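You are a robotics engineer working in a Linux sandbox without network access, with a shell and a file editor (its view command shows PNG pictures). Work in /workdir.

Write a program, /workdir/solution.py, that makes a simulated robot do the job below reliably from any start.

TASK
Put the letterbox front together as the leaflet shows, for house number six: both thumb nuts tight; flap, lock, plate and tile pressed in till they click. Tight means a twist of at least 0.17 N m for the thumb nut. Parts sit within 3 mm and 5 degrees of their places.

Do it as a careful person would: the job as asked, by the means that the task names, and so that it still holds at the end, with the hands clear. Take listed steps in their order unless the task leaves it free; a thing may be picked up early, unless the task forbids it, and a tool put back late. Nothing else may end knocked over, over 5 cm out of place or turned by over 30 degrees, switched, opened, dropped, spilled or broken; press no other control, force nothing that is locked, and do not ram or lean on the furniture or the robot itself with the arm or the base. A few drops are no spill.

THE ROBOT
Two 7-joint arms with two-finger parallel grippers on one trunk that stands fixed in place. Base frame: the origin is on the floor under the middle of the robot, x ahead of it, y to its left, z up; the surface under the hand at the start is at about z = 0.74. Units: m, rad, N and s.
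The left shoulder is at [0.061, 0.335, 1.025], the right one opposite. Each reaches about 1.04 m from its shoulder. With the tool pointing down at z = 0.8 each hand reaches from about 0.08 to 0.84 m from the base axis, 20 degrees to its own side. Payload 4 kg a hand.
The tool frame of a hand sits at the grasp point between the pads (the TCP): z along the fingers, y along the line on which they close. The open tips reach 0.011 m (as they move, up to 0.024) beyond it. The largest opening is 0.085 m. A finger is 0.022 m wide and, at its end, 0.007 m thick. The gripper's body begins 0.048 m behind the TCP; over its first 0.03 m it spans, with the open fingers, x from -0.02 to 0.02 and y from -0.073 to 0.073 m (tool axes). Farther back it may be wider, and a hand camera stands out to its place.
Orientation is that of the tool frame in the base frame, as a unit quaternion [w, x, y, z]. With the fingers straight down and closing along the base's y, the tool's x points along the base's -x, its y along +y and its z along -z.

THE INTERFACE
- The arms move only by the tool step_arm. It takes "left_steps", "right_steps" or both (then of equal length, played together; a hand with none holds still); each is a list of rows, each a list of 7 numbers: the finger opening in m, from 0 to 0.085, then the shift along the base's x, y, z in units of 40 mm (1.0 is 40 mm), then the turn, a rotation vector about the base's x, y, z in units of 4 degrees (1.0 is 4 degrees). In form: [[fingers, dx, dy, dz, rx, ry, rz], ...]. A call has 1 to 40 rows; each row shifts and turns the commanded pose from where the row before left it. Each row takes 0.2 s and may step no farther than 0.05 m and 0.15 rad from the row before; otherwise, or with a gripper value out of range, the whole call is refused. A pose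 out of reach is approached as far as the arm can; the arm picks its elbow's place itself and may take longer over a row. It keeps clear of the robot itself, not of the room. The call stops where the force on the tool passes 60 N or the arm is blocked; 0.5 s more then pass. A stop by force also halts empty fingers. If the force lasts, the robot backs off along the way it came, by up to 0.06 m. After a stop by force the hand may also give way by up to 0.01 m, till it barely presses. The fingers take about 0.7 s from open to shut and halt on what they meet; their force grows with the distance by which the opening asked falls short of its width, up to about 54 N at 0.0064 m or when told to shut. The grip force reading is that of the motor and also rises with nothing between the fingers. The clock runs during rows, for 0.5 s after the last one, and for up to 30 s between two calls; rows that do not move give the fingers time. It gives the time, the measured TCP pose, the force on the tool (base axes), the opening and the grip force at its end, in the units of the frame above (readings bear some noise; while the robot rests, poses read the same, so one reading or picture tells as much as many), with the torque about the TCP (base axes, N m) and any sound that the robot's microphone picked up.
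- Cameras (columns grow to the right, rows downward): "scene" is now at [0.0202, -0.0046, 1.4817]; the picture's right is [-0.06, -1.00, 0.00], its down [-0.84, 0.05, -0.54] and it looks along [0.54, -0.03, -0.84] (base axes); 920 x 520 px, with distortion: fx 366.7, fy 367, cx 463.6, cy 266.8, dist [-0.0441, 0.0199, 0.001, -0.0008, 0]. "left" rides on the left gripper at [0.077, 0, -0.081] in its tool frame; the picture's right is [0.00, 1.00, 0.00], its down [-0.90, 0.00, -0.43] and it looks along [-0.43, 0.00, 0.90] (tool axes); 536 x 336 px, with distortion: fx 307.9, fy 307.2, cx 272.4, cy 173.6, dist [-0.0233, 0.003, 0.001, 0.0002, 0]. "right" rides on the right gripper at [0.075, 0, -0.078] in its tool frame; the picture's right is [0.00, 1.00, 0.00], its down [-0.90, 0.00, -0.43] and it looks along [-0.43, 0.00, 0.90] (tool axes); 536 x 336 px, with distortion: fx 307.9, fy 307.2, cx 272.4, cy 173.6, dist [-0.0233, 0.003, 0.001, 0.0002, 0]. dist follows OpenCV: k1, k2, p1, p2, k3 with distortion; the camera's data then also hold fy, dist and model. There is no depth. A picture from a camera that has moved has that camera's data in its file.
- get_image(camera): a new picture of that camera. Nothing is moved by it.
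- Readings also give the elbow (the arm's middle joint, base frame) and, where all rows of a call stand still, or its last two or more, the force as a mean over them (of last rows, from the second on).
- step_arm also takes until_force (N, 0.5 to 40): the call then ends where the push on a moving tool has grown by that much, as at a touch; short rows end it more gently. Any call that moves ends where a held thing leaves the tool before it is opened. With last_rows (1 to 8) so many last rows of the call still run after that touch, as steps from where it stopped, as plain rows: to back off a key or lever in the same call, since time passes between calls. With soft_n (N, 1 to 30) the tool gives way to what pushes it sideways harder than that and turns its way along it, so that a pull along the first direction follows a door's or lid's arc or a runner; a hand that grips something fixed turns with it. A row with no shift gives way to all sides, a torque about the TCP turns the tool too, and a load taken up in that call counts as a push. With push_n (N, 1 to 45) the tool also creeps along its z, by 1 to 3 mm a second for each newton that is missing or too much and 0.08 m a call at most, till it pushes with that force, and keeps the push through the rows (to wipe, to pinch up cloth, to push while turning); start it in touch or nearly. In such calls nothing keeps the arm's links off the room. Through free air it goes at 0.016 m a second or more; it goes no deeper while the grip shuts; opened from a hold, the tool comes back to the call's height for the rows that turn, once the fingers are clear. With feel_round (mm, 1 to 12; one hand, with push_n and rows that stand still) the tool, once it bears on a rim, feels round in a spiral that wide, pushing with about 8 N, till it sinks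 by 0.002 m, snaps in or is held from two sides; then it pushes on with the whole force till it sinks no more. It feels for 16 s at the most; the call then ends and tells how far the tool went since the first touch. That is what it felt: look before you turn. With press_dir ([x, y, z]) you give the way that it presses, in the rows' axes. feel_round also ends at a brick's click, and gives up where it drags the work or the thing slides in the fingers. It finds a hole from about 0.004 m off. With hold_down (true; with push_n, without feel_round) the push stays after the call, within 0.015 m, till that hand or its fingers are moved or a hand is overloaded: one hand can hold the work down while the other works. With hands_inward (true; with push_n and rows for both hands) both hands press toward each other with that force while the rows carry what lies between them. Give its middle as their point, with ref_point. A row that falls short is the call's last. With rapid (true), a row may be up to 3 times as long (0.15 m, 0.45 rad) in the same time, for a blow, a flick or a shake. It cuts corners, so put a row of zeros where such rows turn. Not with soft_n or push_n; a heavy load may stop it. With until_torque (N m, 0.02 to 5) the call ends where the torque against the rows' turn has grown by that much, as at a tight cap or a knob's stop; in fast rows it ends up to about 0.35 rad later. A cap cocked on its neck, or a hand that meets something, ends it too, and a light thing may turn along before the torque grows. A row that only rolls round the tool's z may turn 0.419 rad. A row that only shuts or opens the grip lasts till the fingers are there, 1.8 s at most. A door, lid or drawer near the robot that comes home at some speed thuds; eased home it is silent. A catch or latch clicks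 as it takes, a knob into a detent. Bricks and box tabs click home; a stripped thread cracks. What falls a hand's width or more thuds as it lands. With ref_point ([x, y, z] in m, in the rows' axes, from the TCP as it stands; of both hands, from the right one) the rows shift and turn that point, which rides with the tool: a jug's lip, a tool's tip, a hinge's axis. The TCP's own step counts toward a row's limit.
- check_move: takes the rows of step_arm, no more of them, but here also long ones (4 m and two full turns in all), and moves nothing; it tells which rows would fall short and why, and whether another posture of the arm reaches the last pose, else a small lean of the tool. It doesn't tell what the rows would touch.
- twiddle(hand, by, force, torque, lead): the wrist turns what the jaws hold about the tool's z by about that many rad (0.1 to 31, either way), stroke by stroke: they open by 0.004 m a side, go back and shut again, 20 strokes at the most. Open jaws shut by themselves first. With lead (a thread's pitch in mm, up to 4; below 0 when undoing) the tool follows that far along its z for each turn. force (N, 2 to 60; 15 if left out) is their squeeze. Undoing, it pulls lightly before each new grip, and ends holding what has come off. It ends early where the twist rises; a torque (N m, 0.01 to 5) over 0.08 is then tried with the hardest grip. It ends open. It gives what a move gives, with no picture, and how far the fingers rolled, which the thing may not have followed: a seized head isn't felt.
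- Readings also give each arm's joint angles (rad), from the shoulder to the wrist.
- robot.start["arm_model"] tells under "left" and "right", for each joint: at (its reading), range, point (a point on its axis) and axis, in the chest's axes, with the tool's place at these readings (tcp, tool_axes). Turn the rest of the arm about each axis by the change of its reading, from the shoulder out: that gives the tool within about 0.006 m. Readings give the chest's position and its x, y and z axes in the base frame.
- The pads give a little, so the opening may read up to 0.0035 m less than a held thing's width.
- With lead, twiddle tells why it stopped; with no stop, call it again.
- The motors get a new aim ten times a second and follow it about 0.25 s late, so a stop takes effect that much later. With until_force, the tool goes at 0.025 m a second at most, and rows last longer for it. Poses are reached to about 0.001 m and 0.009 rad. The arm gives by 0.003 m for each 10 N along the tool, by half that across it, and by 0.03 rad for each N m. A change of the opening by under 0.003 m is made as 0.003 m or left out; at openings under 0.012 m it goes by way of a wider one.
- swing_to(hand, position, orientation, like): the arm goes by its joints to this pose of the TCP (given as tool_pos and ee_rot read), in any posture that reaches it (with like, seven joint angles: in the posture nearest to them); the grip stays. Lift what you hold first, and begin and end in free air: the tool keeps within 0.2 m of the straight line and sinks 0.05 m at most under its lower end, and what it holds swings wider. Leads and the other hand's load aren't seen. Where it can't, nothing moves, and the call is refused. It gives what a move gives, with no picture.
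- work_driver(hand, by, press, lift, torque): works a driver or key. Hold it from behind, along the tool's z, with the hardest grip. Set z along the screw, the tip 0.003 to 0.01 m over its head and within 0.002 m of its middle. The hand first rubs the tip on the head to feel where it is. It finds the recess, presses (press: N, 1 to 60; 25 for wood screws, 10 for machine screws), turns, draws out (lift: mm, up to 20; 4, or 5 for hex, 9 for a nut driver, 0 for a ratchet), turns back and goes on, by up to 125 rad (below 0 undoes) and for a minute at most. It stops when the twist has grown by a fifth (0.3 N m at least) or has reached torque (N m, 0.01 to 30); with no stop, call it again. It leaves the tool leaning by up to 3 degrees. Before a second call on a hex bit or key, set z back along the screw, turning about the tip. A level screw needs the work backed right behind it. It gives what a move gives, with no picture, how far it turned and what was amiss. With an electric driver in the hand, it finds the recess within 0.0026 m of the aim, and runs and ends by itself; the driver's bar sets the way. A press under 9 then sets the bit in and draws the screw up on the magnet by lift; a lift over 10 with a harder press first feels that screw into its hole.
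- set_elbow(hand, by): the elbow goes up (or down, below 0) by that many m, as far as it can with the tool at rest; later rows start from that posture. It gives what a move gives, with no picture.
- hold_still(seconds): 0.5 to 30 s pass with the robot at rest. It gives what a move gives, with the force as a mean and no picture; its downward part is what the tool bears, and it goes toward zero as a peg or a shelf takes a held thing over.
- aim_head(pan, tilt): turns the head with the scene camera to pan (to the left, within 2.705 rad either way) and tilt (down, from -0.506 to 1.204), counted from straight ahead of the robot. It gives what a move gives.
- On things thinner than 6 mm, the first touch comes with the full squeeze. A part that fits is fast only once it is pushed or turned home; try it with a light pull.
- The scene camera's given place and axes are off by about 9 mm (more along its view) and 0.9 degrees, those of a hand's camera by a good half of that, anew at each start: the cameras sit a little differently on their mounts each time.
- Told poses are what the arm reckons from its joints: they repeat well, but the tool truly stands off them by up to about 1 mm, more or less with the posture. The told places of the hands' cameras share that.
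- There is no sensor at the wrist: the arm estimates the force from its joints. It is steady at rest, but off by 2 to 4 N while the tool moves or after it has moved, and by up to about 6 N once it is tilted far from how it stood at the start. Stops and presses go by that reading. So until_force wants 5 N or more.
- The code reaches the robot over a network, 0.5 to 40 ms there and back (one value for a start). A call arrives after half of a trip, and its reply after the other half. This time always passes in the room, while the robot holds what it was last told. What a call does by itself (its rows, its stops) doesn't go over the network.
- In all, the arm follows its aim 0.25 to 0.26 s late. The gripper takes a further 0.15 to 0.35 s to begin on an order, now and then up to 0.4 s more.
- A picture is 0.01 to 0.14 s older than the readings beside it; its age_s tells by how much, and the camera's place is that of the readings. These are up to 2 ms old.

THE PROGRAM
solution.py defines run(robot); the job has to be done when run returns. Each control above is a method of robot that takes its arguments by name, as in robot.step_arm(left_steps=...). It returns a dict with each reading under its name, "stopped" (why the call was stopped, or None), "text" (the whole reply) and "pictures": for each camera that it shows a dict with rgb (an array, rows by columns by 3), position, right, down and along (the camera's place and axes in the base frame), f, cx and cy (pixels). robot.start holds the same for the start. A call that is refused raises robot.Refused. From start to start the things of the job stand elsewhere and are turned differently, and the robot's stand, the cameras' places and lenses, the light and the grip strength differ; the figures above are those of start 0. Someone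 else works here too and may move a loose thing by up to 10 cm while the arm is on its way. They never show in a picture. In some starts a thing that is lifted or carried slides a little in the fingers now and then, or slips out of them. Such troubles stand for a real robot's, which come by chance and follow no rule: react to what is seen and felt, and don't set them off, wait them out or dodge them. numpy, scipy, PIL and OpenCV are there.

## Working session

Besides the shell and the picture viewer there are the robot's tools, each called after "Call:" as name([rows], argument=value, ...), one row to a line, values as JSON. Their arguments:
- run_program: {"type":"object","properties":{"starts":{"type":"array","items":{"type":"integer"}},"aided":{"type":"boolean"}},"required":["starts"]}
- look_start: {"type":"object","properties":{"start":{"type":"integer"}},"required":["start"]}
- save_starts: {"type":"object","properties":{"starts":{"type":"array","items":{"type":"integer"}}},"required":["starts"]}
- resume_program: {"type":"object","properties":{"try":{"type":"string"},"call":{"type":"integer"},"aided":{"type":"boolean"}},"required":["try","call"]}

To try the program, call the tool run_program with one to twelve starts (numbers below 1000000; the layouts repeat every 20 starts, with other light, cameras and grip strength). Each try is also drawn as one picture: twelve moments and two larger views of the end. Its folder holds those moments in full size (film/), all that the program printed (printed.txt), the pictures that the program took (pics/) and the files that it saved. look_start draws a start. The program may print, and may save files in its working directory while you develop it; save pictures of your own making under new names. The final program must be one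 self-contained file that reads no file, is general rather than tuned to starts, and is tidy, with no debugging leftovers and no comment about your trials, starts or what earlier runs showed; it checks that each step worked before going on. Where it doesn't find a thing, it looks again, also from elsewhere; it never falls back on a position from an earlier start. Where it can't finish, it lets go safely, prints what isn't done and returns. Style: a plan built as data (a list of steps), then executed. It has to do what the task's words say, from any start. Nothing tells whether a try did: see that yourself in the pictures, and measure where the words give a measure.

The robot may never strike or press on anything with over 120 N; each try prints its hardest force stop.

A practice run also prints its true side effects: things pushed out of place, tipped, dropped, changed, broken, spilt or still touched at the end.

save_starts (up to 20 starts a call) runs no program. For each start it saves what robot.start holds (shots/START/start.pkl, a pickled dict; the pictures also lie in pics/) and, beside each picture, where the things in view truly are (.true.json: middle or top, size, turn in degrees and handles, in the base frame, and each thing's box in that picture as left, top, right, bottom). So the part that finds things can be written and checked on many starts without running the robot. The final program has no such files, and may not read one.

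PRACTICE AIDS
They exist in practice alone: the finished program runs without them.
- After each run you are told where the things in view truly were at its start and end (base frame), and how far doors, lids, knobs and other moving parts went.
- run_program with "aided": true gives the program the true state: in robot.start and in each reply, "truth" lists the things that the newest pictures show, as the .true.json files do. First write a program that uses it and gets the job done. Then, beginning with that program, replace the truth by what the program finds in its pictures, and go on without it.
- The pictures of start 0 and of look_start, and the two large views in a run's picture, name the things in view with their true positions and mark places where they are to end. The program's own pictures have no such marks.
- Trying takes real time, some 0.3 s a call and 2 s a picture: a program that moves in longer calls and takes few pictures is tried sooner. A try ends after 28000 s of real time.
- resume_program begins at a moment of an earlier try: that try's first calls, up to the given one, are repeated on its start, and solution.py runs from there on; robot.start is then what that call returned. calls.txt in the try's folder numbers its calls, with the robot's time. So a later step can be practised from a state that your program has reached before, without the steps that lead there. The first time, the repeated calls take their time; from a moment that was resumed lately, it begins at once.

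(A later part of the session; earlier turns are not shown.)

```bash
cd /workdir && cat src/g_bench.py
```

```text
# ---------------------------------------------------------------- the bench: what is where, and moving about it

class Bench:
    MARGIN = 20.0

    def __init__(self, robot):
        self.link = Link(robot)
        self.arms = [Arm(self.link, name) for name in HANDS]
        self.arm = None                 # the one at work; the other is parked
        self.frame = None
        self.fitted = {}                # the parts on the frame by their names, with their poses in it
        self.loose = []
        self.step = None                # the step at hand
        self.wanted = None              # its part, where that was last known to be
        self.doubted = False            # that part seemed to be in its hole, but was not
        self.before = None              # the head camera's picture at the beginning of that step
        self.overview = None
        self.bias = np.eye(4)           # takes what the head camera sees to where it is
        self.clutter = np.zeros((0, 3))
        self.bumps = []                 # where the finger tips have met something unforeseen

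    def place_of(self, name):
        return self.frame if name == "frame" else self.frame @ self.fitted[name].at

    def seat_of(self, step):
        return self.place_of(step.base) @ step.seat

    def assembly(self):
        """The frame and the parts on it, by their names."""
        kinds = {} if self.frame is None else {"frame": "frame", **{name: it.kind for name, it in self.fitted.items()}}
        return {name: Thing(kind, self.place_of(name)) for name, kind in kinds.items()}

    # ---- keeping clear

    def others(self, but):
        things = [thing for thing in self.loose if thing is not but]
        return things if but and but.kind == "frame" else things + list(self.assembly().values())

    def ground(self, but, near, radius):
        """Points all through the known things about a place."""
        points = np.vstack([np.zeros((0, 3))] + [thing.points(4) for thing in self.others(but)])
        return points[norm(points[:, :2] - near[:2, 3], axis=1) < radius]

    def obstacles(self, but=None):
        return cKDTree(np.vstack([self.clutter] + self.bumps + [thing.points() for thing in self.others(but)]))

    def gaps(self, tree, poses, balls):
        """For each ball the least room that it has, up to the margin, with the tool at these poses."""
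        middles = np.stack([apply(at, balls[:, :3]) for at in poses])
        room = np.minimum(tree.query(middles, distance_upper_bound=80)[0], middles[..., 2] - TABLE + 12)
        return np.minimum(room.min(0) - balls[:, 3], self.MARGIN)

    def effort(self, tree, arm, at, opening):
        """How awkward a pose of the tool is."""
        cramped = self.MARGIN - self.gaps(tree, [at], hand_balls(opening))
        stretch = arm.stretch(at)
        strains = (abs(arm.winding(at)) - 90) / 45, (abs(stretch - 490) - 200) / 15, (abs(arm.bend(at) - 58) - 40) / 4
        return ((np.maximum(strains, 0) ** 2).sum() + stretch / 400 + (cramped ** 2).sum() / 200
                + 0.6 * (arm is not self.arm))

    def choose(self, options, limit=np.inf):
        """Of options (cost, arm, poses, ...) the cheapest whose poses are in reach, if any; its arm is then at work."""
        for option in sorted(options, key=lambda option: option[0])[:20]:
            cost, arm, poses = option[:3]
            if cost < limit:
                self.work_with(arm)
                if arm.reaches(*poses):
                    note("chose", arm.name, cost, [(round(arm.winding(at)), round(arm.stretch(at)), round(arm.bend(at))) for at in poses])
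                    return option
        return None

    def nearest(self, ways, opening):
        """Of several ways, each a list of the tool's poses, the easiest for either hand, which is then at work."""
        tree = self.obstacles()
        choice = self.choose([(sum(self.effort(tree, arm, at, opening) + tilt_of(at @ DOWN) / 10 for at in way)
                               + abs(arm.winding(way[0]) - arm.winding(arm.tool)) / 360, arm, way)
                              for arm in self.arms for way in ways(arm)])
        if not choice:
            raise Failed("no hand can get there")
        self.arm.opening = opening
        return choice[2]

    def travel(self, goal):
        """Takes the hand at work to a pose by the shortest way that is clear and in reach."""
        arm, tree = self.arm, self.obstacles()
        balls = hand_balls(max(arm.opening, arm.width))
        if arm.load:
            points = arm.load.points(20)
            balls = np.vstack([balls, np.c_[points, np.zeros(len(points))]])
        ends = arm.tool, goal
        needed, longest = self.gaps(tree, ends, balls) - 3, max(728, *map(arm.stretch, ends))
        shortest = min(280, *map(arm.stretch, ends))

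        def way(rise, inward):
            start, end = (raised(at, max(0, min(other[2, 3] for other in ends) + rise - at[2, 3])) for at in ends)
            return [start, *(pose(-inward * unit(at[:3, 3] * (1, 1, 0))) @ at for at in (start, end)), end, goal]

        def fault(goals):
            poses = arm.route(goals, 15)
            stretches = [arm.stretch(at) for at in poses]
            return (np.maximum(needed - self.gaps(tree, poses, balls), 0).max() + len(poses) / 100
                    + max(0, max(stretches) - longest, shortest - min(stretches)))

        ways = [way(rise, inward) for inward in (0, 90) for rise in (0, 20, 45, 75, 110, 150, 200, 260)]
        arm.go(*min(ways, key=fault), step=22 if arm.load else 35)

    def park(self):
        if self.arm:
            self.travel(self.arm.home)
            self.arm.swing_home()
        self.arm = None

    def work_with(self, arm):
        if arm is not self.arm:
            self.park()
            self.arm = arm

    def clear_view(self):
        """Lifts both hands from where they start and swings them aside."""
        for arm in self.arms:
            arm.move(raised(arm.tool, max(0, 1100 - arm.tool[2, 3])))
        for arm in self.arms:
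            arm.swing_home()

    # ---- looking

    def vantage(self, at, height, yaws):
        """Takes a hand to where its camera looks down on a pose, and gives the picture."""
        goals = [flat(*at[:3, 3], yaw_of(at) + yaw) @ flat(-35, 0, height) @ DOWN for yaw in yaws]
        self.travel(*self.nearest(lambda arm: [[arm.eased(goal, at[:3, 3])] for goal in goals], 85.0))
        return self.arm.look()

    def look_over(self):
        """Parks the hands and gives the head camera's picture of the table."""
        self.park()
        self.link.call("aim_head", pan=0.0, tilt=0.95)
        return View(self.link.picture("scene"))

    def sweep(self, kind):
        """Yields the places at which a hand camera, from high above the table, seems to see a thing."""
        for x, y in ((420, -170), (650, -170), (650, 280), (420, 280)):
            with suppress(Failed):
                at, merit = Overview(self.vantage(flat(x, y, TABLE), 290, ANY_WAY)).spot(kind)
                note("sweep", kind, at, merit)
                if merit > 0.35:
                    yield at

    def survey(self, view, kinds):
        """Finds the frame and the loose parts of these kinds in the head camera's picture; gives those that moved."""
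        overview = Overview(view)
        seen, merit = overview.spot("frame")
        note("spot frame", seen, merit)
        guesses = [] if self.frame is None else [self.frame]
        if merit > 0.35:
            guesses.insert(0, self.bias @ seen)
            overview.blot(SHAPES["frame"], seen)
        if self.frame is None:
            self.clutter = overview.clutter()
        self.measure_frame(itertools.chain(guesses, self.sweep("frame")))
        if apart(self.frame, seen)[0] < 45:
            self.bias = pose(self.frame[:3, 3] - seen[:3, 3])

        overview = self.overview = Overview(view)
        overview.compare(self.before)
        overview.blot(SHAPES["frame"], inv(self.bias) @ self.frame)
        found, order = [], list(PATCHES).index
        known = [(old.kind, inv(self.bias) @ old.at) for old in self.loose if old.kind in kinds]
        for kind, near in sorted(known, key=lambda old: order(old[0])) + [(kind, None) for kind in sorted(kinds, key=order)]:
            if [thing.kind for thing in found].count(kind) < kinds.count(kind):
                at, merit = overview.spot(kind, near)
                note("spot", kind, at, merit, near is not None)
                if merit > 0.48:
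                    found.append(Thing(kind, self.bias @ raised(at, PARTS[kind].rest), LIES[kind][0]))
                    overview.blot(found[-1].shape, raised(at, PARTS[kind].rest))

        def same(old, new):
            return old.kind == new.kind and norm(old.at[:2, 3] - new.at[:2, 3]) < 15

        moved = [new for new in found if not any(same(old, new) for old in self.loose)]
        kept = [old for old in self.loose if any(same(old, new) for new in found)
                or old.kind not in [new.kind for new in moved]]
        self.clutter, self.loose = apply(self.bias, overview.clutter()), kept + moved
        return moved

    def measure_frame(self, guesses):
        """Finds the frame at one of these poses; a hand that has not done so yet learns from it how its camera sits."""
        known = self.frame
        for guess in guesses:
            reverse = known is not None and abs(wrap(yaw_of(guess) - yaw_of(known))) > 90
            self.frame = guess @ flat(yaw=180 * reverse)
            with suppress(Failed):
                for arm in self.arms[::-1]:
                    if arm.fix is None:
                        self.learn_camera(arm)
                at, share = locate(self.vantage(self.frame, 190, ANY_WAY), SHAPES["frame"], self.frame, LYING, 36, 6)
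                note("frame", at, share)
                if share > 0.5:
                    self.frame = flat(*at[:2, 3], TABLE, yaw_of(at))
                    return
        self.frame = known
        raise Failed("the frame is not to be seen")

    def learn_camera(self, arm):
        self.work_with(arm)
        arm.opening = 85.0
        at, views, poses = self.frame, [], []
        for winding, height, radius in ((90, 200, 45), (90, 105, 10), (-90, 105, 40), (-90, 200, 10)):
            yaw = arm.bearing(self.frame) + 180 + winding * arm.side
            self.travel(arm.eased(flat(*at[:2, 3], TABLE, yaw) @ flat(-25, 0, height) @ DOWN, at[:3, 3]))
            view = arm.look()
            at, _ = locate(view, SHAPES["frame"], flat(*at[:3, 3], yaw_of(at)), FREE, radius, 3 if views else 6,
                           span(4 if views else 20, 4))
            at, share = refine(view, SHAPES["frame"], at, FREE)
            note("calib", at, share)
            if share < 0.6:
                raise Failed("the frame is not where the head camera saw it")
            views.append(view)
            poses.append(at)
        fix, at, error = calibrate(views, SHAPES["frame"], poses)
        note("fix", fix[:3, 3], turn_of(fix), at, error)
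        if error > 2.5:
            raise Failed("the frame did not stay where it was")
        arm.fix, self.frame = fix, at

    def sight(self, view, thing, radius, turn, yaws=(0,)):
        """Finds a thing in a hand camera's picture, near where it is thought to lie and turned by one of the yaws."""
        if thing.kind == "nut" and not thing.upright and not thing.askew:
            at, merit = thing.glimpse(view, radius, 0)
        else:
            fits = [locate(thing.clearest(view), thing.shape, thing.at @ flat(yaw=yaw), ASKEW if thing.askew else LYING,
                           radius, 0 if thing.round else turn) for yaw in yaws]
            at, merit = max(((at, replace(thing, at=at).merit(view, share) if len(yaws) > 1 else share) for at, share in fits),
                            key=lambda result: result[1])
        note("sight", thing.kind, at, merit, radius)
        if merit < (0.3 if thing.askew else 0.4):
            raise Failed(f"the {thing.kind} is not where it was")
        thing.at = at @ flat(yaw=yaw_of(thing.at) - yaw_of(at)) if thing.round else at

    def inspect(self, kind):
        """Looks closely at a loose part of a kind, and tells how it lies."""
        thing = self.wanted = next((thing for thing in self.loose if thing.kind == kind), None)
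        if thing is None:
            raise Failed(f"no {kind} is to be seen")
        if thing.long:
            self.sight(self.vantage(thing.at, 150, (0, 180)), thing, 24, 6, (0, 180))
        else:
            self.sight(self.vantage(thing.at, 125, ANY_WAY), thing, 24, 45, (0,) if thing.round else (0, 90, 180, 270))
        return thing

    # ---- looking for a part that is lost

    def credence(self, thing, ground):
        """What seems to lie on something else is believed where the head camera saw a change and it has ground to lie on."""
        if not thing.askew:
            return 1.0
        news = float(ramp(self.overview.newness(thing.shape, inv(self.bias) @ thing.at), 0.05, 0.3))
        under_it = np.abs(apply(inv(thing.at), ground)[:, :2]) < np.abs(cloud(thing.shape)[:, :2]).max(0) + 5
        return (0.5 + 0.45 * news) * (1.0 if under_it.all(1).any() else 0.85)

    def candidates(self, view, thing, cells, ground, others):
        """The likeliest poses of a part that lies one way up, so many cells of a grid about its place."""
        cell, sweep = (30, 15) if thing.long else (16, 30)
        yaws = [0] if thing.round else range(0, 360 if thing.shape.bodies or thing.long and thing.marked else 180, sweep)
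        trials = []
        for x, y, yaw in itertools.product(span(cells * cell, cell), span(cells * cell, cell), yaws):
            at = rested(thing.shape, flat(*(thing.at[:2, 3] + (x, y)), TABLE, yaw), ground)
            points = outline(view, thing.shape, at, others)
            if tilt_of(at) < 50 and len(points) >= 10:
                trial = replace(thing, askew=at[2, 3] > TABLE + 2)
                heights = sorted({0, 0 if trial.askew else PARTS[thing.kind].rest})
                trial.at, merit = next(search(trial.clearest(view), points, at, cell / 2 + 1,
                                              0 if thing.round else sweep / 2, heights))
                trials.append((trial.at, (trial.merit(view, merit) if thing.kind == "flap" else merit) * self.credence(trial, ground)))
        return distinct(sorted(trials, key=lambda trial: -trial[1]), cloud(thing.shape, 30), 6)

    def fits(self, view, start, others):
        """Yields the ways to fit a part to a picture, aslant as it starts or flat on a level near by, with their shares."""
        eye, at, rest = view.camera[:3, 3], start.at, PARTS[start.kind].rest
        trials = [(replace(start, askew=True), ASKEW)]
        for level in {0, rest, 35, 43}:
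            if abs(at[2, 3] - TABLE - level) < (12 if start.long else 8):
                place = eye + (at[:3, 3] - eye) * (TABLE + level - eye[2]) / (at[2, 3] - eye[2])
                trials.append((replace(start, at=flat(*place, yaw_of(at)), askew=level > rest), LYING))
        for (trial, spread), yaw in itertools.product(trials, (0, 180) if start.shape.edges else (0,)):
            fit, share = refine(trial.clearest(view), trial.shape, trial.at @ flat(yaw=yaw), spread, others, (5, 4, 3, 2, 2))
            if not trial.askew or fit[2, 3] > TABLE + 5 or tilt_of(fit) > (3 if start.long else 12):
                yield replace(trial, at=fit), share

    def readings(self, view, kind, near, cells):
        """Yields the ways in which a picture may show a part near a place, however it lies, with their merits."""
        ground = self.ground(None, near, 210 if Thing(kind, near).long else 80)
        others = [(thing.shape, thing.at) for thing in self.others(None)]
        seat = self.seat_of(self.step)
        for part in (0, 0.45, 0.9) if apart(near, seat)[0] < 100 and not self.doubted else ():
            at, share = refine(view, SHAPES[kind], raised(seat, part * PARTS[kind].sunk), LYING, others)
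            thing = Thing(kind, at, askew=True)
            yield thing, thing.merit(view, share) * self.credence(thing, ground) + 0.08 * (norm(at[:2, 3] - seat[:2, 3]) < 2)
        for shape in LIES[kind]:
            lying = Thing(kind, flat(*near[:2, 3], TABLE), shape)
            for at in [near] + self.candidates(view, lying, cells, ground, others):
                for thing, share in self.fits(view, Thing(kind, at, shape), others):
                    if kind != "nut" or thing.at[2, 3] > TABLE + 10:
                        yield thing, thing.merit(view, share) * self.credence(thing, ground)
            if kind == "nut":
                lying.at, merit = lying.glimpse(view, 16 * cells + 8, 180, others)
                yield lying, merit

    def recognise(self, view, kind, near, cells):
        """The likeliest of those readings; a part is a little more likely to lie the way up that it did before."""
        face = self.wanted.own[:3, 2] if self.wanted else np.array([0, 0, 1.0])
        best = max(((thing, merit + 0.02 * thing.own[:3, 2] @ face) for thing, merit in self.readings(view, kind, near, cells)),
                   key=lambda result: result[1], default=(None, 0.0))
        note("recognise", kind, *([LIES[kind].index(best[0].shape), best[0].at, best[0].askew] if best[0] else []), best[1], near, cells)
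        return best

    def sightings(self, kind, places):
        """Looks at one place after another, and closely from several sides at what may be a part; yields what it sees."""
        for place in places:
            with suppress(Failed):
                long = Thing(kind, place).long
                view = self.vantage(flat(*place[:2, 3], TABLE + 20), 190 if long else 140, ANY_WAY)
                thing, merit = self.recognise(view, kind, place, 2)
                for turn in (0, 30, -30):
                    if merit > 0.4:
                        view = self.vantage(thing.at @ flat(turn, turn), 150 if long else 115, (turn, turn + 180) if long else ANY_WAY)
                        thing, merit = self.recognise(view, kind, thing.at, 1)
                        yield thing, merit

    def hunt(self, kind, places):
        """Finds a part at one of these places: the first sighting that is beyond doubt, or else the best."""
        best = None, 0.5
        for sighting in self.sightings(kind, places):
            best = max(best, sighting, key=lambda result: result[1])
            if best[1] > PARTS[kind].sure:
                break
        if best[0] is None:
            raise Failed(f"no {kind} is to be seen")
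        self.wanted = best[0]
        self.overview.blot(self.wanted.shape, inv(self.bias) @ self.wanted.at)
        self.clutter = apply(self.bias, self.overview.clutter())
        self.loose.insert(0, self.wanted)

    def recover(self, kind, kinds):
        """Looks over the table anew after a mishap, and for the part of a kind, if one is given, wherever it is."""
        self.loose = [thing for thing in self.loose if thing is not self.wanted]
        moved = self.survey(self.look_over(), kinds)
        if kind:
            self.loose = [thing for thing in self.loose if thing.kind != kind or thing not in moved]
            places = [thing.at for thing in moved + [self.wanted] if thing and thing.kind == kind]
            places += [self.bias @ at for at in self.overview.changes(LIES[kind][0])]
            self.hunt(kind, itertools.chain(places, self.sweep(kind)))
```

```bash
cd /workdir && cat src/h_job.py
```

```text
# ---------------------------------------------------------------- the job

AWKWARD, HARD = 16.0, 40.0              # efforts that are worth avoiding, and that are too great
DOWNWARD = [0, 0, -1]
IN_HAND = (1, 0.3, 3, 0.2, 0.5, 0.3)    # the pads let a part slide along them, hardly more


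class Job(Bench):

    def begin(self, step):
        self.step, self.wanted, self.doubted, self.before, self.bumps = step, None, False, None, []
        self.clicks = self.link.clicks  # those heard before this step
        self.balks = 0                  # how often the fingers have failed to get round its part
        self.rolled = 0.0               # how far it has been screwed down

    # ---- taking and leaving

    def room(self, tree, thing, grip):
        """The least room that the hand has when it is about to grip a thing."""
        return self.gaps(tree, [thing.at @ grip.at], hand_balls(grip.width + 14)).min()

    def takes(self, tree, thing, ways):
        """Those of the ways to grip a thing that leave the fingers room, the easiest first: cost, arm, grip."""
        return sorted(((grip.cost + self.effort(tree, arm, thing.at @ grip.at, grip.width + 14), arm, grip)
                       for grip in ways if self.room(tree, thing, grip) > -2 for arm in self.arms),
                      key=lambda take: take[0])

    def carries(self, tree, step, thing):
        """The ways to take a thing to its seat: cost, arm, the tool's poses on the way, the grip, the spin."""
        part, seat = PARTS[step.kind], self.seat_of(step)
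        options = []
        for cost, arm, grip in self.takes(tree, thing, grips(thing)):
            pick = thing.at @ grip.at
            for spin in part.spins if cost < HARD else ():
                put = seat @ flat(z=part.sunk, yaw=spin) @ inv(thing.own) @ pick
                extra = abs(arm.winding(put) - arm.winding(pick)) / 200 + (step.kind == "lock" and spin % 180 > 0)
                options.append((cost + extra + self.effort(tree, arm, put, grip.width + 8), arm,
                                [raised(pick, 30), pick, raised(put, 45), put], grip, spin))
        return options

    def grasp(self, thing, grip):
        """Shuts the fingers on a thing, after a last look from close by."""
        arm = self.arm
        arm.opening = min(85.0, grip.width + 14)
        hover = max(28, cloud(thing.shape)[:, 2].max() + 10 - apply(grip.at, (0, 0, tip_reach(grip.width)))[2])
        self.travel(thing.at @ flat(z=hover) @ grip.at)
        self.sight(arm.look(), thing, 8, 4)
        goal = thing.at @ grip.at
        self.balks += 1
        arm.go(thing.at @ flat(z=hover - 6) @ grip.at)
        if thing.askew and thing.kind == "panel":
            felt = arm.lower(thing.at @ flat(z=-10) @ grip.at)
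            arm.move(raised(arm.tool, 1 + tip_reach(grip.width) - tip_reach(arm.opening)) if felt else raised(goal, -3))
        elif not arm.lower(goal):
            arm.settle(goal)
        elif apart(arm.tool, goal)[0] > (7 if thing.askew else 3):
            self.bumps.append(apply(arm.tool, hand_balls(arm.opening)[:4, :3]))
            raise Failed(f"the fingers met something over the {thing.kind}")
        tips = apply(arm.tool, hand_balls(arm.opening)[:4, :3])
        arm.grip(0)
        if abs(arm.width - grip.width) > (7 if thing.askew else 2.5):
            self.bumps.append(tips)
            raise Failed(f"the fingers did not close on the {thing.kind}")
        self.balks, self.bumps = 0, []

    def take_up(self, thing):
        """Lifts the thing on which the fingers are shut."""
        arm = self.arm
        self.loose.remove(thing)
        if thing.rest:
            self.loose = [other for other in self.loose if other.kind != "rest"] + [Thing("rest", raised(thing.at, -thing.rest))]
        arm.load = replace(thing, at=inv(arm.tool) @ thing.at)
        self.origin = arm.tool
        arm.lift(30)

    def release(self):
        arm = self.arm
        self.wanted.at = arm.tool @ arm.load.at
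        arm.grip(arm.width + 8)
        arm.load = None
        arm.lift(45)

    def set_down(self, goal):
        """Takes what the hand holds to where the tool's pose is `goal`, lowers it till it bears, and lets go."""
        self.travel(raised(goal, 30))
        self.arm.lower(raised(goal, -4))
        self.release()

    def let_go(self):
        """Frees the hand at work after a mishap; what it still holds goes back where it was taken from."""
        arm = self.arm
        if arm and arm.load:
            self.wanted.at = arm.tool @ arm.load.at
            arm.grip(0)
            if arm.width > 4:
                with suppress(Failed):
                    arm.lift(30)
                    self.set_down(self.origin)
            if arm.load and arm.width > 4:
                arm.lower(raised(arm.tool, min(0, self.origin[2, 3] - arm.tool[2, 3])))
            arm.load = None
        if arm and arm.opening < arm.width + 3:
            arm.grip(arm.width + 10)
        if arm and arm.tool[2, 3] < TABLE + 130:
            arm.move(raised(arm.tool, 60))

    def drag(self, thing):
        """Draws a part that the fingers cannot get round to a freer place, with their shut tips pressed on its top."""
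        tree, clutter, ground = self.obstacles(thing), cKDTree(self.clutter), self.ground(thing, thing.at, 200)

        def slid(shift):
            return replace(thing, at=rested(thing.shape, flat(*(thing.at[:3, 3] + shift)[:2], TABLE, yaw_of(thing.at)), ground))

        def merit(shift):
            way = [slid(shift * part) for part in np.linspace(0, 1, 6)]
            climb = max(there.at[2, 3] for there in way) - way[0].at[2, 3]
            room = max(self.room(tree, way[-1], grip) for grip in grips(thing) or handles(thing))
            clear = clutter.query(way[-1].points())[0].min()
            return min(room, 8) + min(clear, 20) - norm(shift) / 15 - tilt_of(way[-1].at) / 4 - 2 * climb

        shift = max((apply(flat(yaw=heading), (distance, 0, 0)) for heading in ANY_WAY for distance in (25, 45, 70)), key=merit)
        points = thing.points(2)
        top = points[np.argmax(points[:, 2] - norm(points[:, :2] - thing.at[:2, 3], axis=1) / 2)]
        start, _ = self.nearest(lambda arm: [[arm.eased(pinch(point, 0, yaw), point) for point in (top, top + shift)]
                                             for yaw in ANY_WAY], 0.0)
        note("drag", thing.kind, shift, merit(shift), top)
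        arm = self.arm
        self.travel(raised(start, 20))
        arm.lower(raised(start, -12))
        arm.move(pose(shift) @ arm.tool, step=3, push_n=8, press_dir=DOWNWARD)
        arm.aim, self.balks, self.bumps, thing.at = None, 0, [], slid(shift).at
        arm.lift(45)

    def relay(self, thing):
        """Lays a part that lies awkwardly on free table, turned a quarter over if it is not the right way up.

        Tells whether there was a way to do so.
        """
        tree, starts, options = self.obstacles(thing), [], []
        for cost, arm, grip in self.takes(tree, thing, handles(thing)):
            for roll in (0,) if grips(thing) else (-90, 90):
                laid = turned_over(thing.shape, turn_of(pose(turn=grip.at[:3, 1] * roll) @ thing.shape.own))
                tool = laid.own @ inv(thing.shape.own) @ grip.at
                if (not roll or laid.own[2, 2] > thing.shape.own[2, 2] + 0.5) and tilt_of(tool @ DOWN) < 61:
                    extra = self.effort(tree, arm, flat(*thing.at[:3, 3]) @ tool, 85) / 20 - (grip.cost if roll else 0)
                    starts.append((cost + extra, arm, grip, laid, tool))
        grid = [flat(x, y, TABLE, yaw) for x in range(280, 700, 40) for y in range(-400, 440, 40) for yaw in range(0, 360, 15)]
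        for cost, arm, grip, laid, tool in sorted(starts, key=lambda start: start[0])[:6]:
            pick, points = thing.at @ grip.at, cloud(laid, 20)
            rooms = tree.query([apply(at, points) for at in grid], distance_upper_bound=45)[0].min(1).clip(0, 45)
            costs = (45 - rooms) / 2 + 100 * (rooms < 7) + [apart(at @ tool, pick)[0] / 60 for at in grid]
            for index in np.argsort(costs)[:250]:
                put = grid[index] @ tool
                extra = self.effort(tree, arm, put, grip.width + 8) + abs(arm.winding(put) - arm.winding(pick)) / 200
                options.append((cost + costs[index] + extra, arm, [raised(pick, 30), pick, raised(put, 45), put], grip))
        choice = self.choose(options)
        if choice:
            self.grasp(thing, choice[3])
            self.take_up(thing)
            self.set_down(choice[2][-1])
        return bool(choice)

    def shift(self, thing, trouble, distances, turns):
        """Moves a thing to a near, free place on the table at which `trouble(its pose)` is less, if there is one."""
        tree, points = self.obstacles(thing), cloud(thing.shape, 15)

        def room(poses):
            return tree.query(np.vstack([apply(at, points) for at in poses]), distance_upper_bound=30)[0].min()

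        needed, now = min(11.0, room([thing.at]) - 2), trouble(thing.at)
        starts, options, least = self.takes(tree, thing, handles(thing, True)), [], now
        for distance in distances:
            for heading, turn in itertools.product(ANY_WAY if distance else (0,), turns):
                ahead = apply(flat(yaw=heading), (distance, 0, 0))
                way = [pose(ahead * part) @ thing.at @ flat(yaw=turn * part) for part in np.linspace(0, 1, 9)]
                later = trouble(way[-1]) if room(way[-1:]) > needed else now
                hops = (1, 50) if later < now - 4 else ()
                hop = next((hop for hop in hops if room([raised(at, hop) for at in way]) > needed), None)
                for cost, arm, grip in starts[:8] if hop else ():
                    poses = [raised(at, hop) @ grip.at for at in way[::4]] + [way[-1] @ grip.at]
                    if abs(arm.winding(poses[0]) + turn) < 180:
                        cost += later + hop / 10 + distance / 50 + self.effort(tree, arm, poses[-1], grip.width + 14)
                        options.append((cost, arm, poses, grip, way[-1]))
                        least = min(least, later)
            if least < AWKWARD - 4:
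                break
        choice = self.choose(options, 2 * HARD)
        if choice:
            _, arm, poses, grip, target = choice
            self.grasp(thing, grip)
            arm.go(*poses[:-1], step=12)
            arm.lower(poses[-1])
            arm.grip(grip.width + 14)
            arm.lift(45)
            thing.at = target
        return bool(choice)

    def draw_frame_near(self, step):
        """Slides the frame a little, if a hand could not stand upright over each of the studs."""
        def trouble(frame):
            places = [frame @ flat(x, -34, 73) @ DOWN for x in (-86, 86)]
            return max(0, max(min(arm.stretch(at) for arm in self.arms) for at in places) - 705)

        if trouble(self.frame) > AWKWARD:
            thing = Thing("frame", self.frame)
            if self.shift(thing, trouble, (20, 30, 40), (0,)):
                self.measure_frame([thing.at, self.frame])

    def ready(self, step):
        """Gives the way to take a step's part to its seat, after moving it about till there is one; none if it is there."""
        for _ in range(6):
            if self.lies_in_seat(step):
                return None
            thing = self.wanted
            tree = self.obstacles(thing)

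            def trouble(at):
                return min((way[0] for way in self.carries(tree, step, replace(thing, at=at))), default=HARD)

            note("direct", trouble(thing.at), thing.askew, self.balks)
            turns = (0,) if thing.round else range(-150, 151, 30)
            usual = grips(thing) and not thing.askew
            if self.balks > 1:
                self.drag(thing)
            elif not (usual and trouble(thing.at) > AWKWARD and self.shift(thing, trouble, (0, 40, 80, 130, 200), turns)):
                way = usual and self.choose(self.carries(tree, step, thing), HARD)
                if way:
                    return way
                if not self.relay(thing):
                    self.drag(thing)
            self.loose = [other for other in self.loose if other is not thing]
            self.hunt(step.kind, [thing.at])
        raise Failed(f"no hand can take the {step.kind} to its place")

    def fetch(self, thing, grip):
        """Takes a part up, and measures how it sits in the hand."""
        arm = self.arm
        self.grasp(thing, grip)
        view = arm.look()
        if not thing.upright:
            thing.at = flat(*thing.at[:3, 3], yaw_of(view.tool @ inv(grip.at)))
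        thing.at, share = refine(view, thing.shape, thing.at, LYING[:5] + (0.1,) if thing.shape.bodies else LYING)
        note("gripped", thing.kind, thing.at, share, "offset", inv(view.tool @ inv(grip.at)) @ thing.at)
        self.seen = inv(view.tool) @ refine(view, thing.shape, thing.at, IN_HAND)[0]
        self.take_up(thing)

    def check_load(self):
        """Looks at what the hand holds, follows it if its edges show that it has slid, and gives the picture."""
        arm, load = self.arm, self.arm.load
        if abs(arm.width - PARTS[load.kind].width) > 3:
            raise Failed(f"the {load.kind} slipped out of the fingers")
        view = arm.look()
        if load.shape.edges:
            before = view.tool @ self.seen
            at, share = max((refine(view, load.shape, raised(before, -drop), IN_HAND) for drop in (0, 2, 4, 6, 9, 12, -3)),
                            key=lambda result: result[1] - 0.02 * apart(result[0], before)[0])
            note("held", load.kind, inv(before) @ at, share)
            rise = at[2, 3] - before[2, 3]
            if share > 0.45 and abs(rise) > 2.2:
                load.at, self.seen = (inv(view.tool) @ raised(view.tool @ held, rise) for held in (load.at, self.seen))
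                note("SLID", rise)
        return view

    # ---- fitting

    def measure_base(self, view, step, radius=5):
        """Takes the frame's place anew from what the picture shows of the part that is to carry a step's part."""
        name = "panel" if step.base == "panel" else "frame"
        load = self.arm.load
        others = [(load.shape, view.tool @ load.at)] if load else []
        others += [(thing.shape, thing.at) for key, thing in self.assembly().items() if key not in (name, "frame")]
        known = self.place_of(name)
        at, share = locate(view, SHAPES[name], known, LYING, radius, radius / 4, others=others)
        note("base", name, at, share)
        if share < 0.4:
            raise Failed("the frame is not where it was")
        self.frame = flat(*at[:2, 3], known[2, 3], yaw_of(at)) @ inv(known) @ self.frame

    def height(self, step):
        """How high the held part stands over its seat."""
        return (inv(self.seat_of(step)) @ self.arm.tool @ self.arm.load.own)[2, 3]

    def land(self, step, spin, feel):
        """Brings the held part down into its hole, feeling for it if need be, and tells whether it went in."""
        arm, part = self.arm, PARTS[step.kind]

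        def over(height):
            return self.seat_of(step) @ flat(z=height, yaw=spin) @ inv(arm.load.own)

        high = over(TABLE + 85 - self.seat_of(step)[2, 3])
        if step.base == "panel":
            for goal in (lambda: high, lambda: over(part.rim + 9)):
                self.travel(goal())
                self.measure_base(self.check_load(), step)
        else:
            ahead = pose(65 * unit(high[:3, 0] * (1, 1, 0))) @ high
            self.travel(arm.eased(ahead, ahead[:3, 3]))
            self.measure_base(self.check_load(), step)
            self.travel(over(part.rim + 9))
            self.check_load()
        arm.settle(over(part.rim + 6), np.ptp(cloud(SHAPES[step.kind])[:, 0]) / 2)
        arm.lower(raised(arm.tool, -part.rim - 10))
        note("landed", self.height(step), inv(self.seat_of(step)) @ arm.tool @ arm.load.own)
        self.measure_base(arm.look(), step)
        if feel or self.height(step) > part.sunk:
            arm.play([arm.row()] * 3, push_n=12, feel_round=3, press_dir=DOWNWARD)
            arm.aim = None
            if step.kind == "panel":    # one of its holes may have found its stud and the other not
                note("before wiggle", self.height(step), inv(self.seat_of(step)) @ arm.tool @ arm.load.own)
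                turns = [0] * 2 + [0.7] * 3 + [-0.7] * 6 + [0.7] * 3 + [0] * 2
                arm.play([arm.row(turn=(0, 0, turn)) for turn in turns], push_n=10, press_dir=DOWNWARD)
            note("felt", self.height(step), inv(self.seat_of(step)) @ arm.tool @ arm.load.own)
        return self.height(step) < part.sunk + 0.7

    def push(self):
        """Pushes down harder and harder till a click is heard, eases off, and tells whether it was."""
        arm, touch = self.arm, self.arm.tool
        idle = arm.reading("ft_force")[2]
        for depth in np.arange(4, 56, 2.5):
            if (self.link.clicks > self.clicks or arm.reading("ft_force")[2] > 50 or arm.tool[2, 3] < touch[2, 3] - 22
                    or arm.move(raised(touch, -depth))):
                break
        note("pushed", idle, arm.reading("ft_force"), arm.tool[2, 3] - touch[2, 3], self.link.clicks - self.clicks)
        arm.move(flat(z=arm.tool[2, 3] - touch[2, 3]) @ touch)
        return self.link.clicks > self.clicks

    def insert(self, step, spin):
        """Brings the held part into its hole; what the fingers hold upright they push home at once."""
        pushed = PARTS[step.kind].top and step.kind != "lock"
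        for attempt in range(3):
            sunk = self.land(step, spin, pushed and attempt == 1)
            if pushed and self.push() or sunk and (attempt == 2 or not pushed):
                return
            self.arm.lift(15)
        raise Failed(f"the {step.kind} does not go in")

    def lies_in_seat(self, step):
        """Tells whether a step's part has fallen into its hole."""
        part, off = PARTS[step.kind], inv(self.seat_of(step)) @ self.wanted.own
        turn = min(abs(wrap(yaw_of(off) - spin)) for spin in part.spins)
        return (not self.doubted and norm(off[:2, 3]) < 3 and off[2, 3] < max(4, part.sunk)
                and tilt_of(off) < (2.5 if self.wanted.long else 10) and (self.wanted.round or turn < 5))

    def put(self, step):
        """Fetches a step's part and leaves it in its hole. A nut stays in the fingers."""
        self.wanted, self.rolled = self.wanted or self.inspect(step.kind), 0.0
        way = self.ready(step)
        if way:
            *_, grip, spin = way
            self.fetch(self.wanted, grip)
            self.insert(step, spin)
        else:
            self.loose.remove(self.wanted)
        self.fitted[step.name] = Thing(step.kind, inv(self.frame) @ self.seat_of(step))
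        if way and step.kind != "nut":
            self.release()

    def misplaced(self, step, what):
        """The failure of a part that turns out to be loose still."""
        self.wanted, self.doubted = Thing(step.kind, self.seat_of(step)), True
        del self.fitted[step.name]
        return Failed(f"the {step.name} {what}")

    def tighten(self, step):
        """Runs the nut down its stud till it is tight."""
        part = PARTS["nut"]
        if not self.arm.load:
            self.measure_base(self.vantage(self.seat_of(step), 110, ANY_WAY), step)
            nut = raised(self.seat_of(step), 4)
            goal, = self.nearest(lambda arm: [[nut @ grip.at] for grip in grips(Thing("nut", nut))], part.width + 12)
            self.travel(raised(goal, 30))
            self.arm.lower(goal)
            self.arm.settle(goal)
        arm, arm.load = self.arm, None
        for _ in range(5):
            reply = arm.use("twiddle", by=20.0, force=20, torque=0.28, lead=1.0)
            note("twiddled", [l[:60] for l in reply["text"].splitlines() if l.startswith(("stopped", "fingers"))], arm.tool[2, 3] - self.seat_of(step)[2, 3])
            self.rolled += abs(reply["fingers rolled"])
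            if "stopped:" in reply["text"]:
                break
        arm.grip(part.width + 12)
        arm.lift(45)
        if "on nothing" in reply["text"]:
            raise self.misplaced(step, "is not on its stud")
        if "rose to the torque" not in reply["text"] or self.rolled < 20:
            raise Failed(f"the {step.name} did not get tight")

    def turn_keyway(self, step):
        """Turns the lock, which stands in its hole, till its keyway runs as in the leaflet."""
        part = PARTS["lock"]
        for slack in (1.2, 1.6, 2.0, 2.5, 3.0):
            view = self.vantage(raised(self.seat_of(step), 8), 80, (90, 270))
            self.measure_base(view, step)
            lock = raised(self.seat_of(step), 9)
            error, depth = keyway(view, lock)
            note("keyway", error, depth)
            if depth < 0.15:
                raise self.misplaced(step, "does not stand in its hole")
            if abs(error) < slack:
                return
            start, end = self.nearest(lambda arm: [[lock @ pinch(part.tips, part.width, yaw + turn) for turn in (error, 0)]
                                                   for yaw in ANY_WAY], part.width + 12)
            arm = self.arm
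            self.travel(raised(start, 25))
            arm.lower(start)
            arm.settle(start)
            arm.grip(part.width - 2)
            arm.go(end)
            arm.grip(part.width + 12)
            arm.lift(40)
        raise Failed("the lock does not turn into line")

    def press(self, step):
        """Presses a part in with the shut fingers, unless it has clicked already."""
        if self.link.clicks > self.clicks:
            return
        part = PARTS[step.kind]
        top = self.seat_of(step) @ flat(z=part.top)
        goal, = self.nearest(lambda arm: [[arm.eased(top @ pinch((0, 0, 0), 0, yaw), top[:3, 3])] for yaw in ANY_WAY], 0.0)
        arm = self.arm
        self.travel(raised(goal, part.sunk + 12))
        arm.settle(raised(goal, part.sunk + 8))
        arm.lower(raised(goal, -4))
        clicked = self.push()
        arm.lift(40)
        if not clicked:
            raise self.misplaced(step, "did not click")

    def confirm(self, step):
        """Looks, from a second side too if in doubt, whether a step's part sits in its place."""
        height, yaws = (150, (0, 180)) if step.base != "panel" else (110, (90, 270) if step.kind == "lock" else ANY_WAY)
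        for rise, turn in ((0, 0), (25, 25)):
            view = self.vantage(self.seat_of(step), height + rise, np.add(yaws, turn))
            self.measure_base(view, step, 16 if step.kind == "nut" else 5)
            seat, rest = self.seat_of(step), self.assembly()
            thing = rest.pop(step.name)
            others = [(other.shape, other.at) for key, other in rest.items() if key != "frame"]
            thing.at, share = locate(view, thing.shape, seat, LYING, 4, 0, others=others)
            distance, angle = apart(refine(view, thing.shape, thing.at, FREE, others)[0] if thing.long else thing.at, seat)
            if step.kind == "lock":
                angle = abs(keyway(view, seat)[0])
            note("confirm", step.name, inv(seat) @ thing.at, share, distance, angle, thing.likeness(view) if thing.marked else None)
            if (share > (0.65 if step.kind == "panel" else 0.35) and distance < 4.5 and (angle < 5 or step.kind == "nut")
                    and (not thing.marked or thing.likeness(view) > 0.5)):
                self.fitted[step.name].at = inv(self.frame) @ flat(*thing.at[:2, 3], seat[2, 3], yaw_of(thing.at))
                return
        if Job.tighten not in step.actions and Job.press not in step.actions:
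            raise self.misplaced(step, "does not lie in its place")
        print(f"The {step.name} is fast, but it does not look right.")


@dataclass
class Step:
    name: str
    kind: str
    base: str           # what carries it
    seat: np.ndarray    # its pose on that
    actions: tuple


LAY = Job.put, Job.confirm
CLICK = Job.put, Job.press, Job.confirm
SCREW = Job.put, Job.tighten, Job.confirm
PLAN = [
    Step("flap", "flap", "frame", flat(0, 58, 26), CLICK),
    Step("hatch", "hatch", "frame", flat(0, -22, 26), LAY),
    Step("panel", "panel", "hatch", flat(0, -12, 9), LAY + (Job.draw_frame_near,)),
    Step("left nut", "nut", "panel", flat(-86, 0, 8), SCREW),
    Step("right nut", "nut", "panel", flat(86, 0, 8), SCREW),
    Step("lock", "lock", "panel", flat(3, -8, -8.3), (Job.put, Job.turn_keyway, Job.press, Job.confirm)),
    Step("plate", "plate", "panel", flat(-41, 8, 5), CLICK),
    Step("tile", "tile", "panel", flat(46, 0, 5), CLICK),
]
TRIES = 7


def carry_out(job, step):
    """Does a step, looking over the table anew after each mishap. Gives the reason if it cannot."""
    reason, done = None, 0
    job.begin(step)
    for _ in range(TRIES):
        kinds = [other.kind for other in PLAN if other.name not in job.fitted]
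        done = max(done, 1) if step.name in job.fitted else 0
        try:
            if job.before and job.frame is not None:
                job.recover(None if done else step.kind, kinds)
            else:
                job.before = job.look_over()
                if job.frame is None:
                    job.survey(job.before, kinds)
            for action in step.actions[done:]:
                action(job, step)
                done += 1
            return None
        except (Failed, ValueError, TypeError, IndexError, cv2.error) as failure:
            reason = str(failure)
            note("FAILED", step.name, reason, trace(failure))
            with suppress(Failed):
                job.let_go()
    return reason


def run(robot):
    job = Job(robot)
    with suppress(Failed):
        job.clear_view()
    for index, step in enumerate(PLAN):
        note("STEP", step.name)
        reason = carry_out(job, step)
        if reason:
            print(f"Not done: {', '.join(rest.name for rest in PLAN[index:])} ({reason}).")
            break
    try:
        job.park()
    except Failed as failure:
        job.let_go()
        print(f"The hands are not parked ({failure}).")
```

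```bash
cd /workdir && cat work/t38.py; cat work/dev.py; cat work/hook_drop.py work/hook_cfg.py; cat work/mk.sh work/ed.py work/lg.sh; cat work/dbg.py; ls runs | tail -30
```

```text
exec(open('/workdir/work/dev.py').read())
S=pickle.load(open('/workdir/work/nuts.pkl','rb'))
from multiprocessing import Pool
sel=[s for s in S if s['p'][2]>770 and not (s['tilt']<3 and s['p'][2]>793) and s['dist']>170]
def ball(v,p,rad,others,ri,ro,wl,k,pw,step=1.0):
    at=flat(p[0],p[1],TABLE+52)
    img=np.dstack([v.hue.tone,wl*np.log(v.tone.mean(2)+10)]).astype(np.float32)
    pl=v.plane(img,at,rad+19,rad+19,step)
    x,y=np.meshgrid(span(19,step),span(19,step)); r=np.hypot(x,y); a=np.degrees(np.arctan2(y,x))
    tot=[]
    for s in range(0,360,20):
        sec=np.abs(wrap(a-s))<15
        i,o=sec&(r>ri[0])&(r<ri[1]),sec&(r>ro[0])&(r<ro[1])
        d=norm(cv2.filter2D(pl,-1,np.float32(i/i.sum()-o/o.sum())),axis=2)[19:-19,19:-19]
        tot.append(d/(d+k))
    m=np.mean(np.array(tot)**pw,0)**(1/pw)
    X,Y=np.meshgrid(span(rad,step),span(rad,step)); P=apply(at,np.stack([X,Y,0*X],-1))
    for o in others: m[norm(P[...,:2]-o[:2],axis=2)<o[2]]=0
    _,b,_,(c,rr)=cv2.minMaxLoc(m); return b,P[rr,c]
PAR=[((8,12),(14,18),wl,k,pw) for wl in (30,60) for k in (8,) for pw in (1,0.3)]+[((10,12.5),(14,16.5),40,8,0.5),((9,12),(14.5,17),15,6,0.5)]
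def job(s):
    v=load(s['run'],s['n']); st=v.state
    others=[(*(st['frame']@at)[:2,3],22) for k,at in st['fitted'].values() if k=='nut']+[(*(st['frame']@st['fitted']['panel'][1]@flat(3,-8))[:2,3],6)]
    r=[]
    for par in PAR:
        a=ball(v,s['p']+(12,-15,0),40,others,*par)
        mid=(st['frame']@flat(0,-25))[:3,3]; q=s['p']+70*unit(mid-s['p']+(1,1,0))
        b=ball(v,q,35,others,*par)
        r.append((a[0],0,norm(a[1][:2]-s['p'][:2]),b[0]))
    return r
with Pool(2) as p: R=p.map(job,sel)
for i,name in enumerate(PAR):
    print(name); print(' true',np.percentile([r[i][0] for r in R],(0,10,25,50)),' false',np.percentile([r[i][3] for r in R],(50,75,90,100)),'margin',np.percentile([r[i][0]-r[i][3] for r in R],(0,10,25))); print(' err',np.array([r[i][2] for r in R]).round(0))
import sys,pickle,glob,os
def note(*a): pass
for f in sorted(glob.glob('/workdir/src/[a-x]_*.py')): exec(compile(open(f).read(),f,'exec'))
np.set_printoptions(suppress=True,precision=2,linewidth=200)
def show(at): return np.r_[at[:3,3],turn_of(inv(flat(yaw=yaw_of(at)))@at)[:2],yaw_of(at)].round(2)
def load(run,n,fix=None,hand=None):
    if isinstance(n,int): n='p%03d'%n
    d=pickle.load(open(glob.glob(f'/workdir/runs/{run}*/{n}.pkl')[0],'rb'))
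    if fix is None: fix=d.get('fix')
    v=View(d['pic'],np.eye(4) if fix is None else fix); v.last=d['last']; v.truth=d.get('truth'); v.state=d.get('state')
    hand=hand or d.get('hand'); v.hand=hand
    if hand in HANDS:
        q=v.last[hand+'_ee_rot']; T=np.eye(4); T[:3,:3]=Rotation.from_quat(q[1:]+q[:1]).as_matrix(); T[:3,3]=np.array(v.last[hand+'_tool_pos'])*1000
        v.tool=T; v.fingers=[(finger_shape(v.last[hand+'_width']*1000),T)]
    return v
def draw(v,items,z=2,crop=None,others=()):
    im=cv2.resize((255*(np.clip(v.rgb[:,:,::-1],0,255)/255.)**.7).astype(np.uint8),None,fx=z,fy=z,interpolation=cv2.INTER_CUBIC)
    for k,(s,at) in enumerate(items):
        s=SHAPES[s] if isinstance(s,str) else s
        P=outline(v,s,at,others)
        for p in v.project(apply(at,P[:,:3])): cv2.circle(im,tuple(int(k) for k in np.round((p+.5)*z-.5)),1,[(0,0,255),(0,255,0),(255,0,0),(0,255,255)][k%4],-1)
    if crop is not None:
        c,r=crop; u=np.round(v.project(np.array(c,float))*z).astype(int); R=int(r*z)
        im=np.pad(im,((R,R),(R,R),(0,0)))[max(u[1],0):max(u[1],0)+2*R,max(u[0],0):max(u[0],0)+2*R]
    return im
def sheet(ims,cols,name='a'):
    h=max(i.shape[0] for i in ims); w=max(i.shape[1] for i in ims)
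    ims=[np.pad(i,((0,h-i.shape[0]),(0,w-i.shape[1]),(0,0))) for i in ims]
    while len(ims)%cols: ims.append(0*ims[0])
    cv2.imwrite(f'/workdir/work/{name}.png',np.vstack([np.hstack(ims[i:i+cols]) for i in range(0,len(ims),cols)]))


# ---- dev only: let parts fall on the way
_play=Arm.play
_rng=None; _plan={}
def _hook_play(self,rows,**options):
    global _rng
    job=Link.job
    if _rng is None: _rng=np.random.default_rng(int(np.asarray(job.link.robot.start['pictures']['scene']['rgb'],float).sum())+SEED)
    if self.load and self.opening==0 and not options and job.step.name in DROP and len(rows)>2:
        p=_plan.setdefault(job.step.name,[_rng.choice([1,2,-1],p=[.7*PD,.3*PD,1-PD]),0])
        if p[1]==p[0]:
            p[1]+=1
            k=int(_rng.integers(max(1,len(rows)//4),len(rows)))
            w=self.width/1000+0.012
            _play(self,rows[:k][:-37 or None] if k>37 else [])
            _play(self,rows[:k][-37:]+[[w]+r[1:] for r in (rows[k:]+[self.row()]*3)[:3]])
            self.aim=None
            note('HOOK drop',job.step.name,k,len(rows),self.tool@self.load.at)
            return 'the held thing left the tool (hook)'
        p[1]+=1
    return _play(self,rows,**options)
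Arm.play=_hook_play
SEED=2
PD=0.6
DROP={s.name for s in PLAN}
#!/bin/bash
cd /workdir; cat src/[a-x]_*.py work/dbg.py "$@" > solution.py; python3 -m py_compile solution.py
def _p(f): return '/workdir/'+(f if '/' in f else 'src/'+f+'.py')
def sub(f,a,b,n=1):
    f=_p(f); s=open(f).read(); assert s.count(a)>=1,(f,a); assert n==0 or s.count(a)==n,(f,a,s.count(a)); open(f,'w').write(s.replace(a,b))
def between(f,a,b,new):
    f=_p(f); s=open(f).read(); i=s.index(a); j=len(s) if b is None else s.index(b,i); open(f,'w').write(s[:i]+new+s[j:])
#!/bin/bash
# lg.sh RUN FROM TO : compact log between calls
awk -v a="$2" -v b="$3" '{ if (match($0,/^  \[[0-9]+\]/)) { n=substr($0,4,RLENGTH-4)+0 } if (n>=a && n<=b) print }' /workdir/runs/$1/log.txt | grep -v "\] picture\|aim_h\|# spot \(nut\|lock\|tile\|plate\)" | sed -E 's/ j \[[^]]*\]//; s/^  //; s/step_ //; s/the force on the tool changed by.*/touch/; s/\{.until_force.: 6\}/UF/' | cut -c1-${4:-170}


# ---- debug layer
import pickle, time
np.set_printoptions(suppress=True,precision=2,linewidth=220)
def show(at): return np.r_[at[:3,3],turn_of(inv(flat(yaw=yaw_of(at)))@at)[:2],yaw_of(at)].round(2)
def showt(at): return show(at@inv(DOWN))
_log=open('log.txt','w')
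def _fmt(x):
    if isinstance(x,np.ndarray) and x.shape==(4,4): x=show(x)
    if isinstance(x,np.ndarray): return '['+' '.join(f'{v:.1f}' for v in x.ravel())+']'
    return f'{x:.2f}' if isinstance(x,(float,np.floating)) else str(x)
def note(*a):
    s=' '.join(_fmt(x) for x in a); print('#',s,file=_log,flush=True)
    if a[0] in ('FAILED',): print(f'[{Link.n}]',s[:400 if 'BUG' in s else 90])
def _th(t): return (t.kind,t.at,LIES[t.kind].index(t.shape),t.askew)
def trace(e):
    import traceback
    return '' if isinstance(e,Failed) else 'BUG '+' '.join(traceback.format_exception(e)[-3:]).replace('\n',' ')
_call=Link.call
KNOWN=('time_s','left_','right_','chest','head pan','stops so far','left joints allow','right joints allow')
Link.n=0
def _dbg_call(self,control,**a):
    Link.n+=1
    try: r=_call(self,control,**a)
    except Failed as e: print(f'  [{Link.n}] REFUSED',e,file=_log,flush=True); raise
    if control=='get_image':
        pic=dict(r['pictures'][a['camera']]); arm=[x for x in Link.job.arms if x.name==a['camera']]
        pickle.dump(dict(pic=pic,last={k:v for k,v in self.readings.items() if k not in('pictures','truth')},truth=r.get('truth'),hand=a['camera'],fix=arm[0].fix if arm else None,
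            state=dict(frame=Link.job.frame,fitted={k:(t.kind,t.at) for k,t in Link.job.fitted.items()},loose=[_th(t) for t in Link.job.loose],load=_th(arm[0].load) if arm and arm[0].load else None,wanted=Link.job.wanted and _th(Link.job.wanted),bias=Link.job.bias)),open(f'p{Link.n:03d}.pkl','wb'))
        print(f'  [{Link.n}] picture',a['camera'],file=_log,flush=True)
    elif control=='check_move':
        if 'fall short' in r['text']: print(f'  [{Link.n}] check',r['text'][:200].replace('\n',' '),file=_log,flush=True)
    else:
        h=a.get('hand') or ('left' if 'left_steps' in a else 'right')
        q=r[h+'_ee_rot']; T=pose(np.array(r[h+'_tool_pos'])*1000); T[:3,:3]=Rotation.from_quat(np.roll(q,-1)).as_matrix()
        extra=[l[:130] for l in r['text'].split('\n') if not l.startswith(KNOWN)]
        print(f'  [{Link.n}] {r["time_s"]} {control[:5]} {h[0]}',{k:v for k,v in a.items() if not k.endswith('_steps') and k not in('hand','position','orientation','like')} or '',_fmt(showt(T)),'F',r[h+'_ft_force'],'w',round(r[h+'_width']*1000,1),'j',_fmt(np.array(r[h+'_joint angles'])),extra or '',file=_log,flush=True)
    return r
Link.call=_dbg_call
_init=Bench.__init__
def _dbg_init(self,robot): _init(self,robot); Link.job=self
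Bench.__init__=_dbg_init
020_start44
020_start49
020_start50
020_start52
020_start53
020_start54
020_start55
020_start56
020_start57
020_start59
021_start40
021_start41
021_start42
021_start43
021_start45
021_start46
021_start47
021_start48
021_start51
021_start58
022_start40
022_start41
022_start42
022_start43
022_start44
022_start45
022_start46
022_start47
022_start48
022_start49
```

```bash
cd /workdir && grep -n "FAILED\|STEP\|DROP\|drop" runs/022_start43/log.txt | cut -c1-220 | head -60
```

```text
5:# STEP flap
92:# FAILED flap the left hand did not get there: stopped in row 4 (left hand): the held thing left the tool; the commanded pose is now the measured one 
132:# FAILED flap the left hand did not get there: stopped in row 10 (left hand): the held thing left the tool; the commanded pose is now the measured one 
206:# STEP hatch
227:# HOOK drop hatch 15 20 [644.9 138.2 825.6 -0.4 0.2 179.3]
228:# FAILED hatch the left hand did not get there: the held thing left the tool (hook) 
314:# STEP panel
334:# FAILED panel the left hand did not get clear: stopped in row 3 (left hand): the held thing left the tool; the commanded pose is now the measured one 
391:# STEP left nut
420:# HOOK drop left nut 6 7 [664.2 151.1 801.2 0.1 0.2 28.6]
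421:# FAILED left nut the left hand did not get there: the held thing left the tool (hook) 
458:# FAILED left nut the fingers did not close on the nut 
462:# FAILED left nut the right hand did not get there: out of reach 
682:# STEP right nut
708:# HOOK drop right nut 3 7 [493.2 155.1 800.2 -0.1 0.3 27.7]
709:# FAILED right nut the right hand did not get there: the held thing left the tool (hook) 
743:# FAILED right nut the fingers met something over the nut 
799:# FAILED right nut the left hand did not get clear: stopped in row 3 (left hand): the held thing left the tool; the commanded pose is now the measured one 
841:# FAILED right nut the fingers met something over the nut 
897:# FAILED right nut the right hand did not get clear: stopped in row 3 (right hand): the held thing left the tool; the commanded pose is now the measured one 
933:# FAILED right nut the fingers did not close on the nut 
995:# FAILED right nut the left hand did not get there: stopped in row 7 (left hand): the held thing left the tool; the commanded pose is now the measured one 
```

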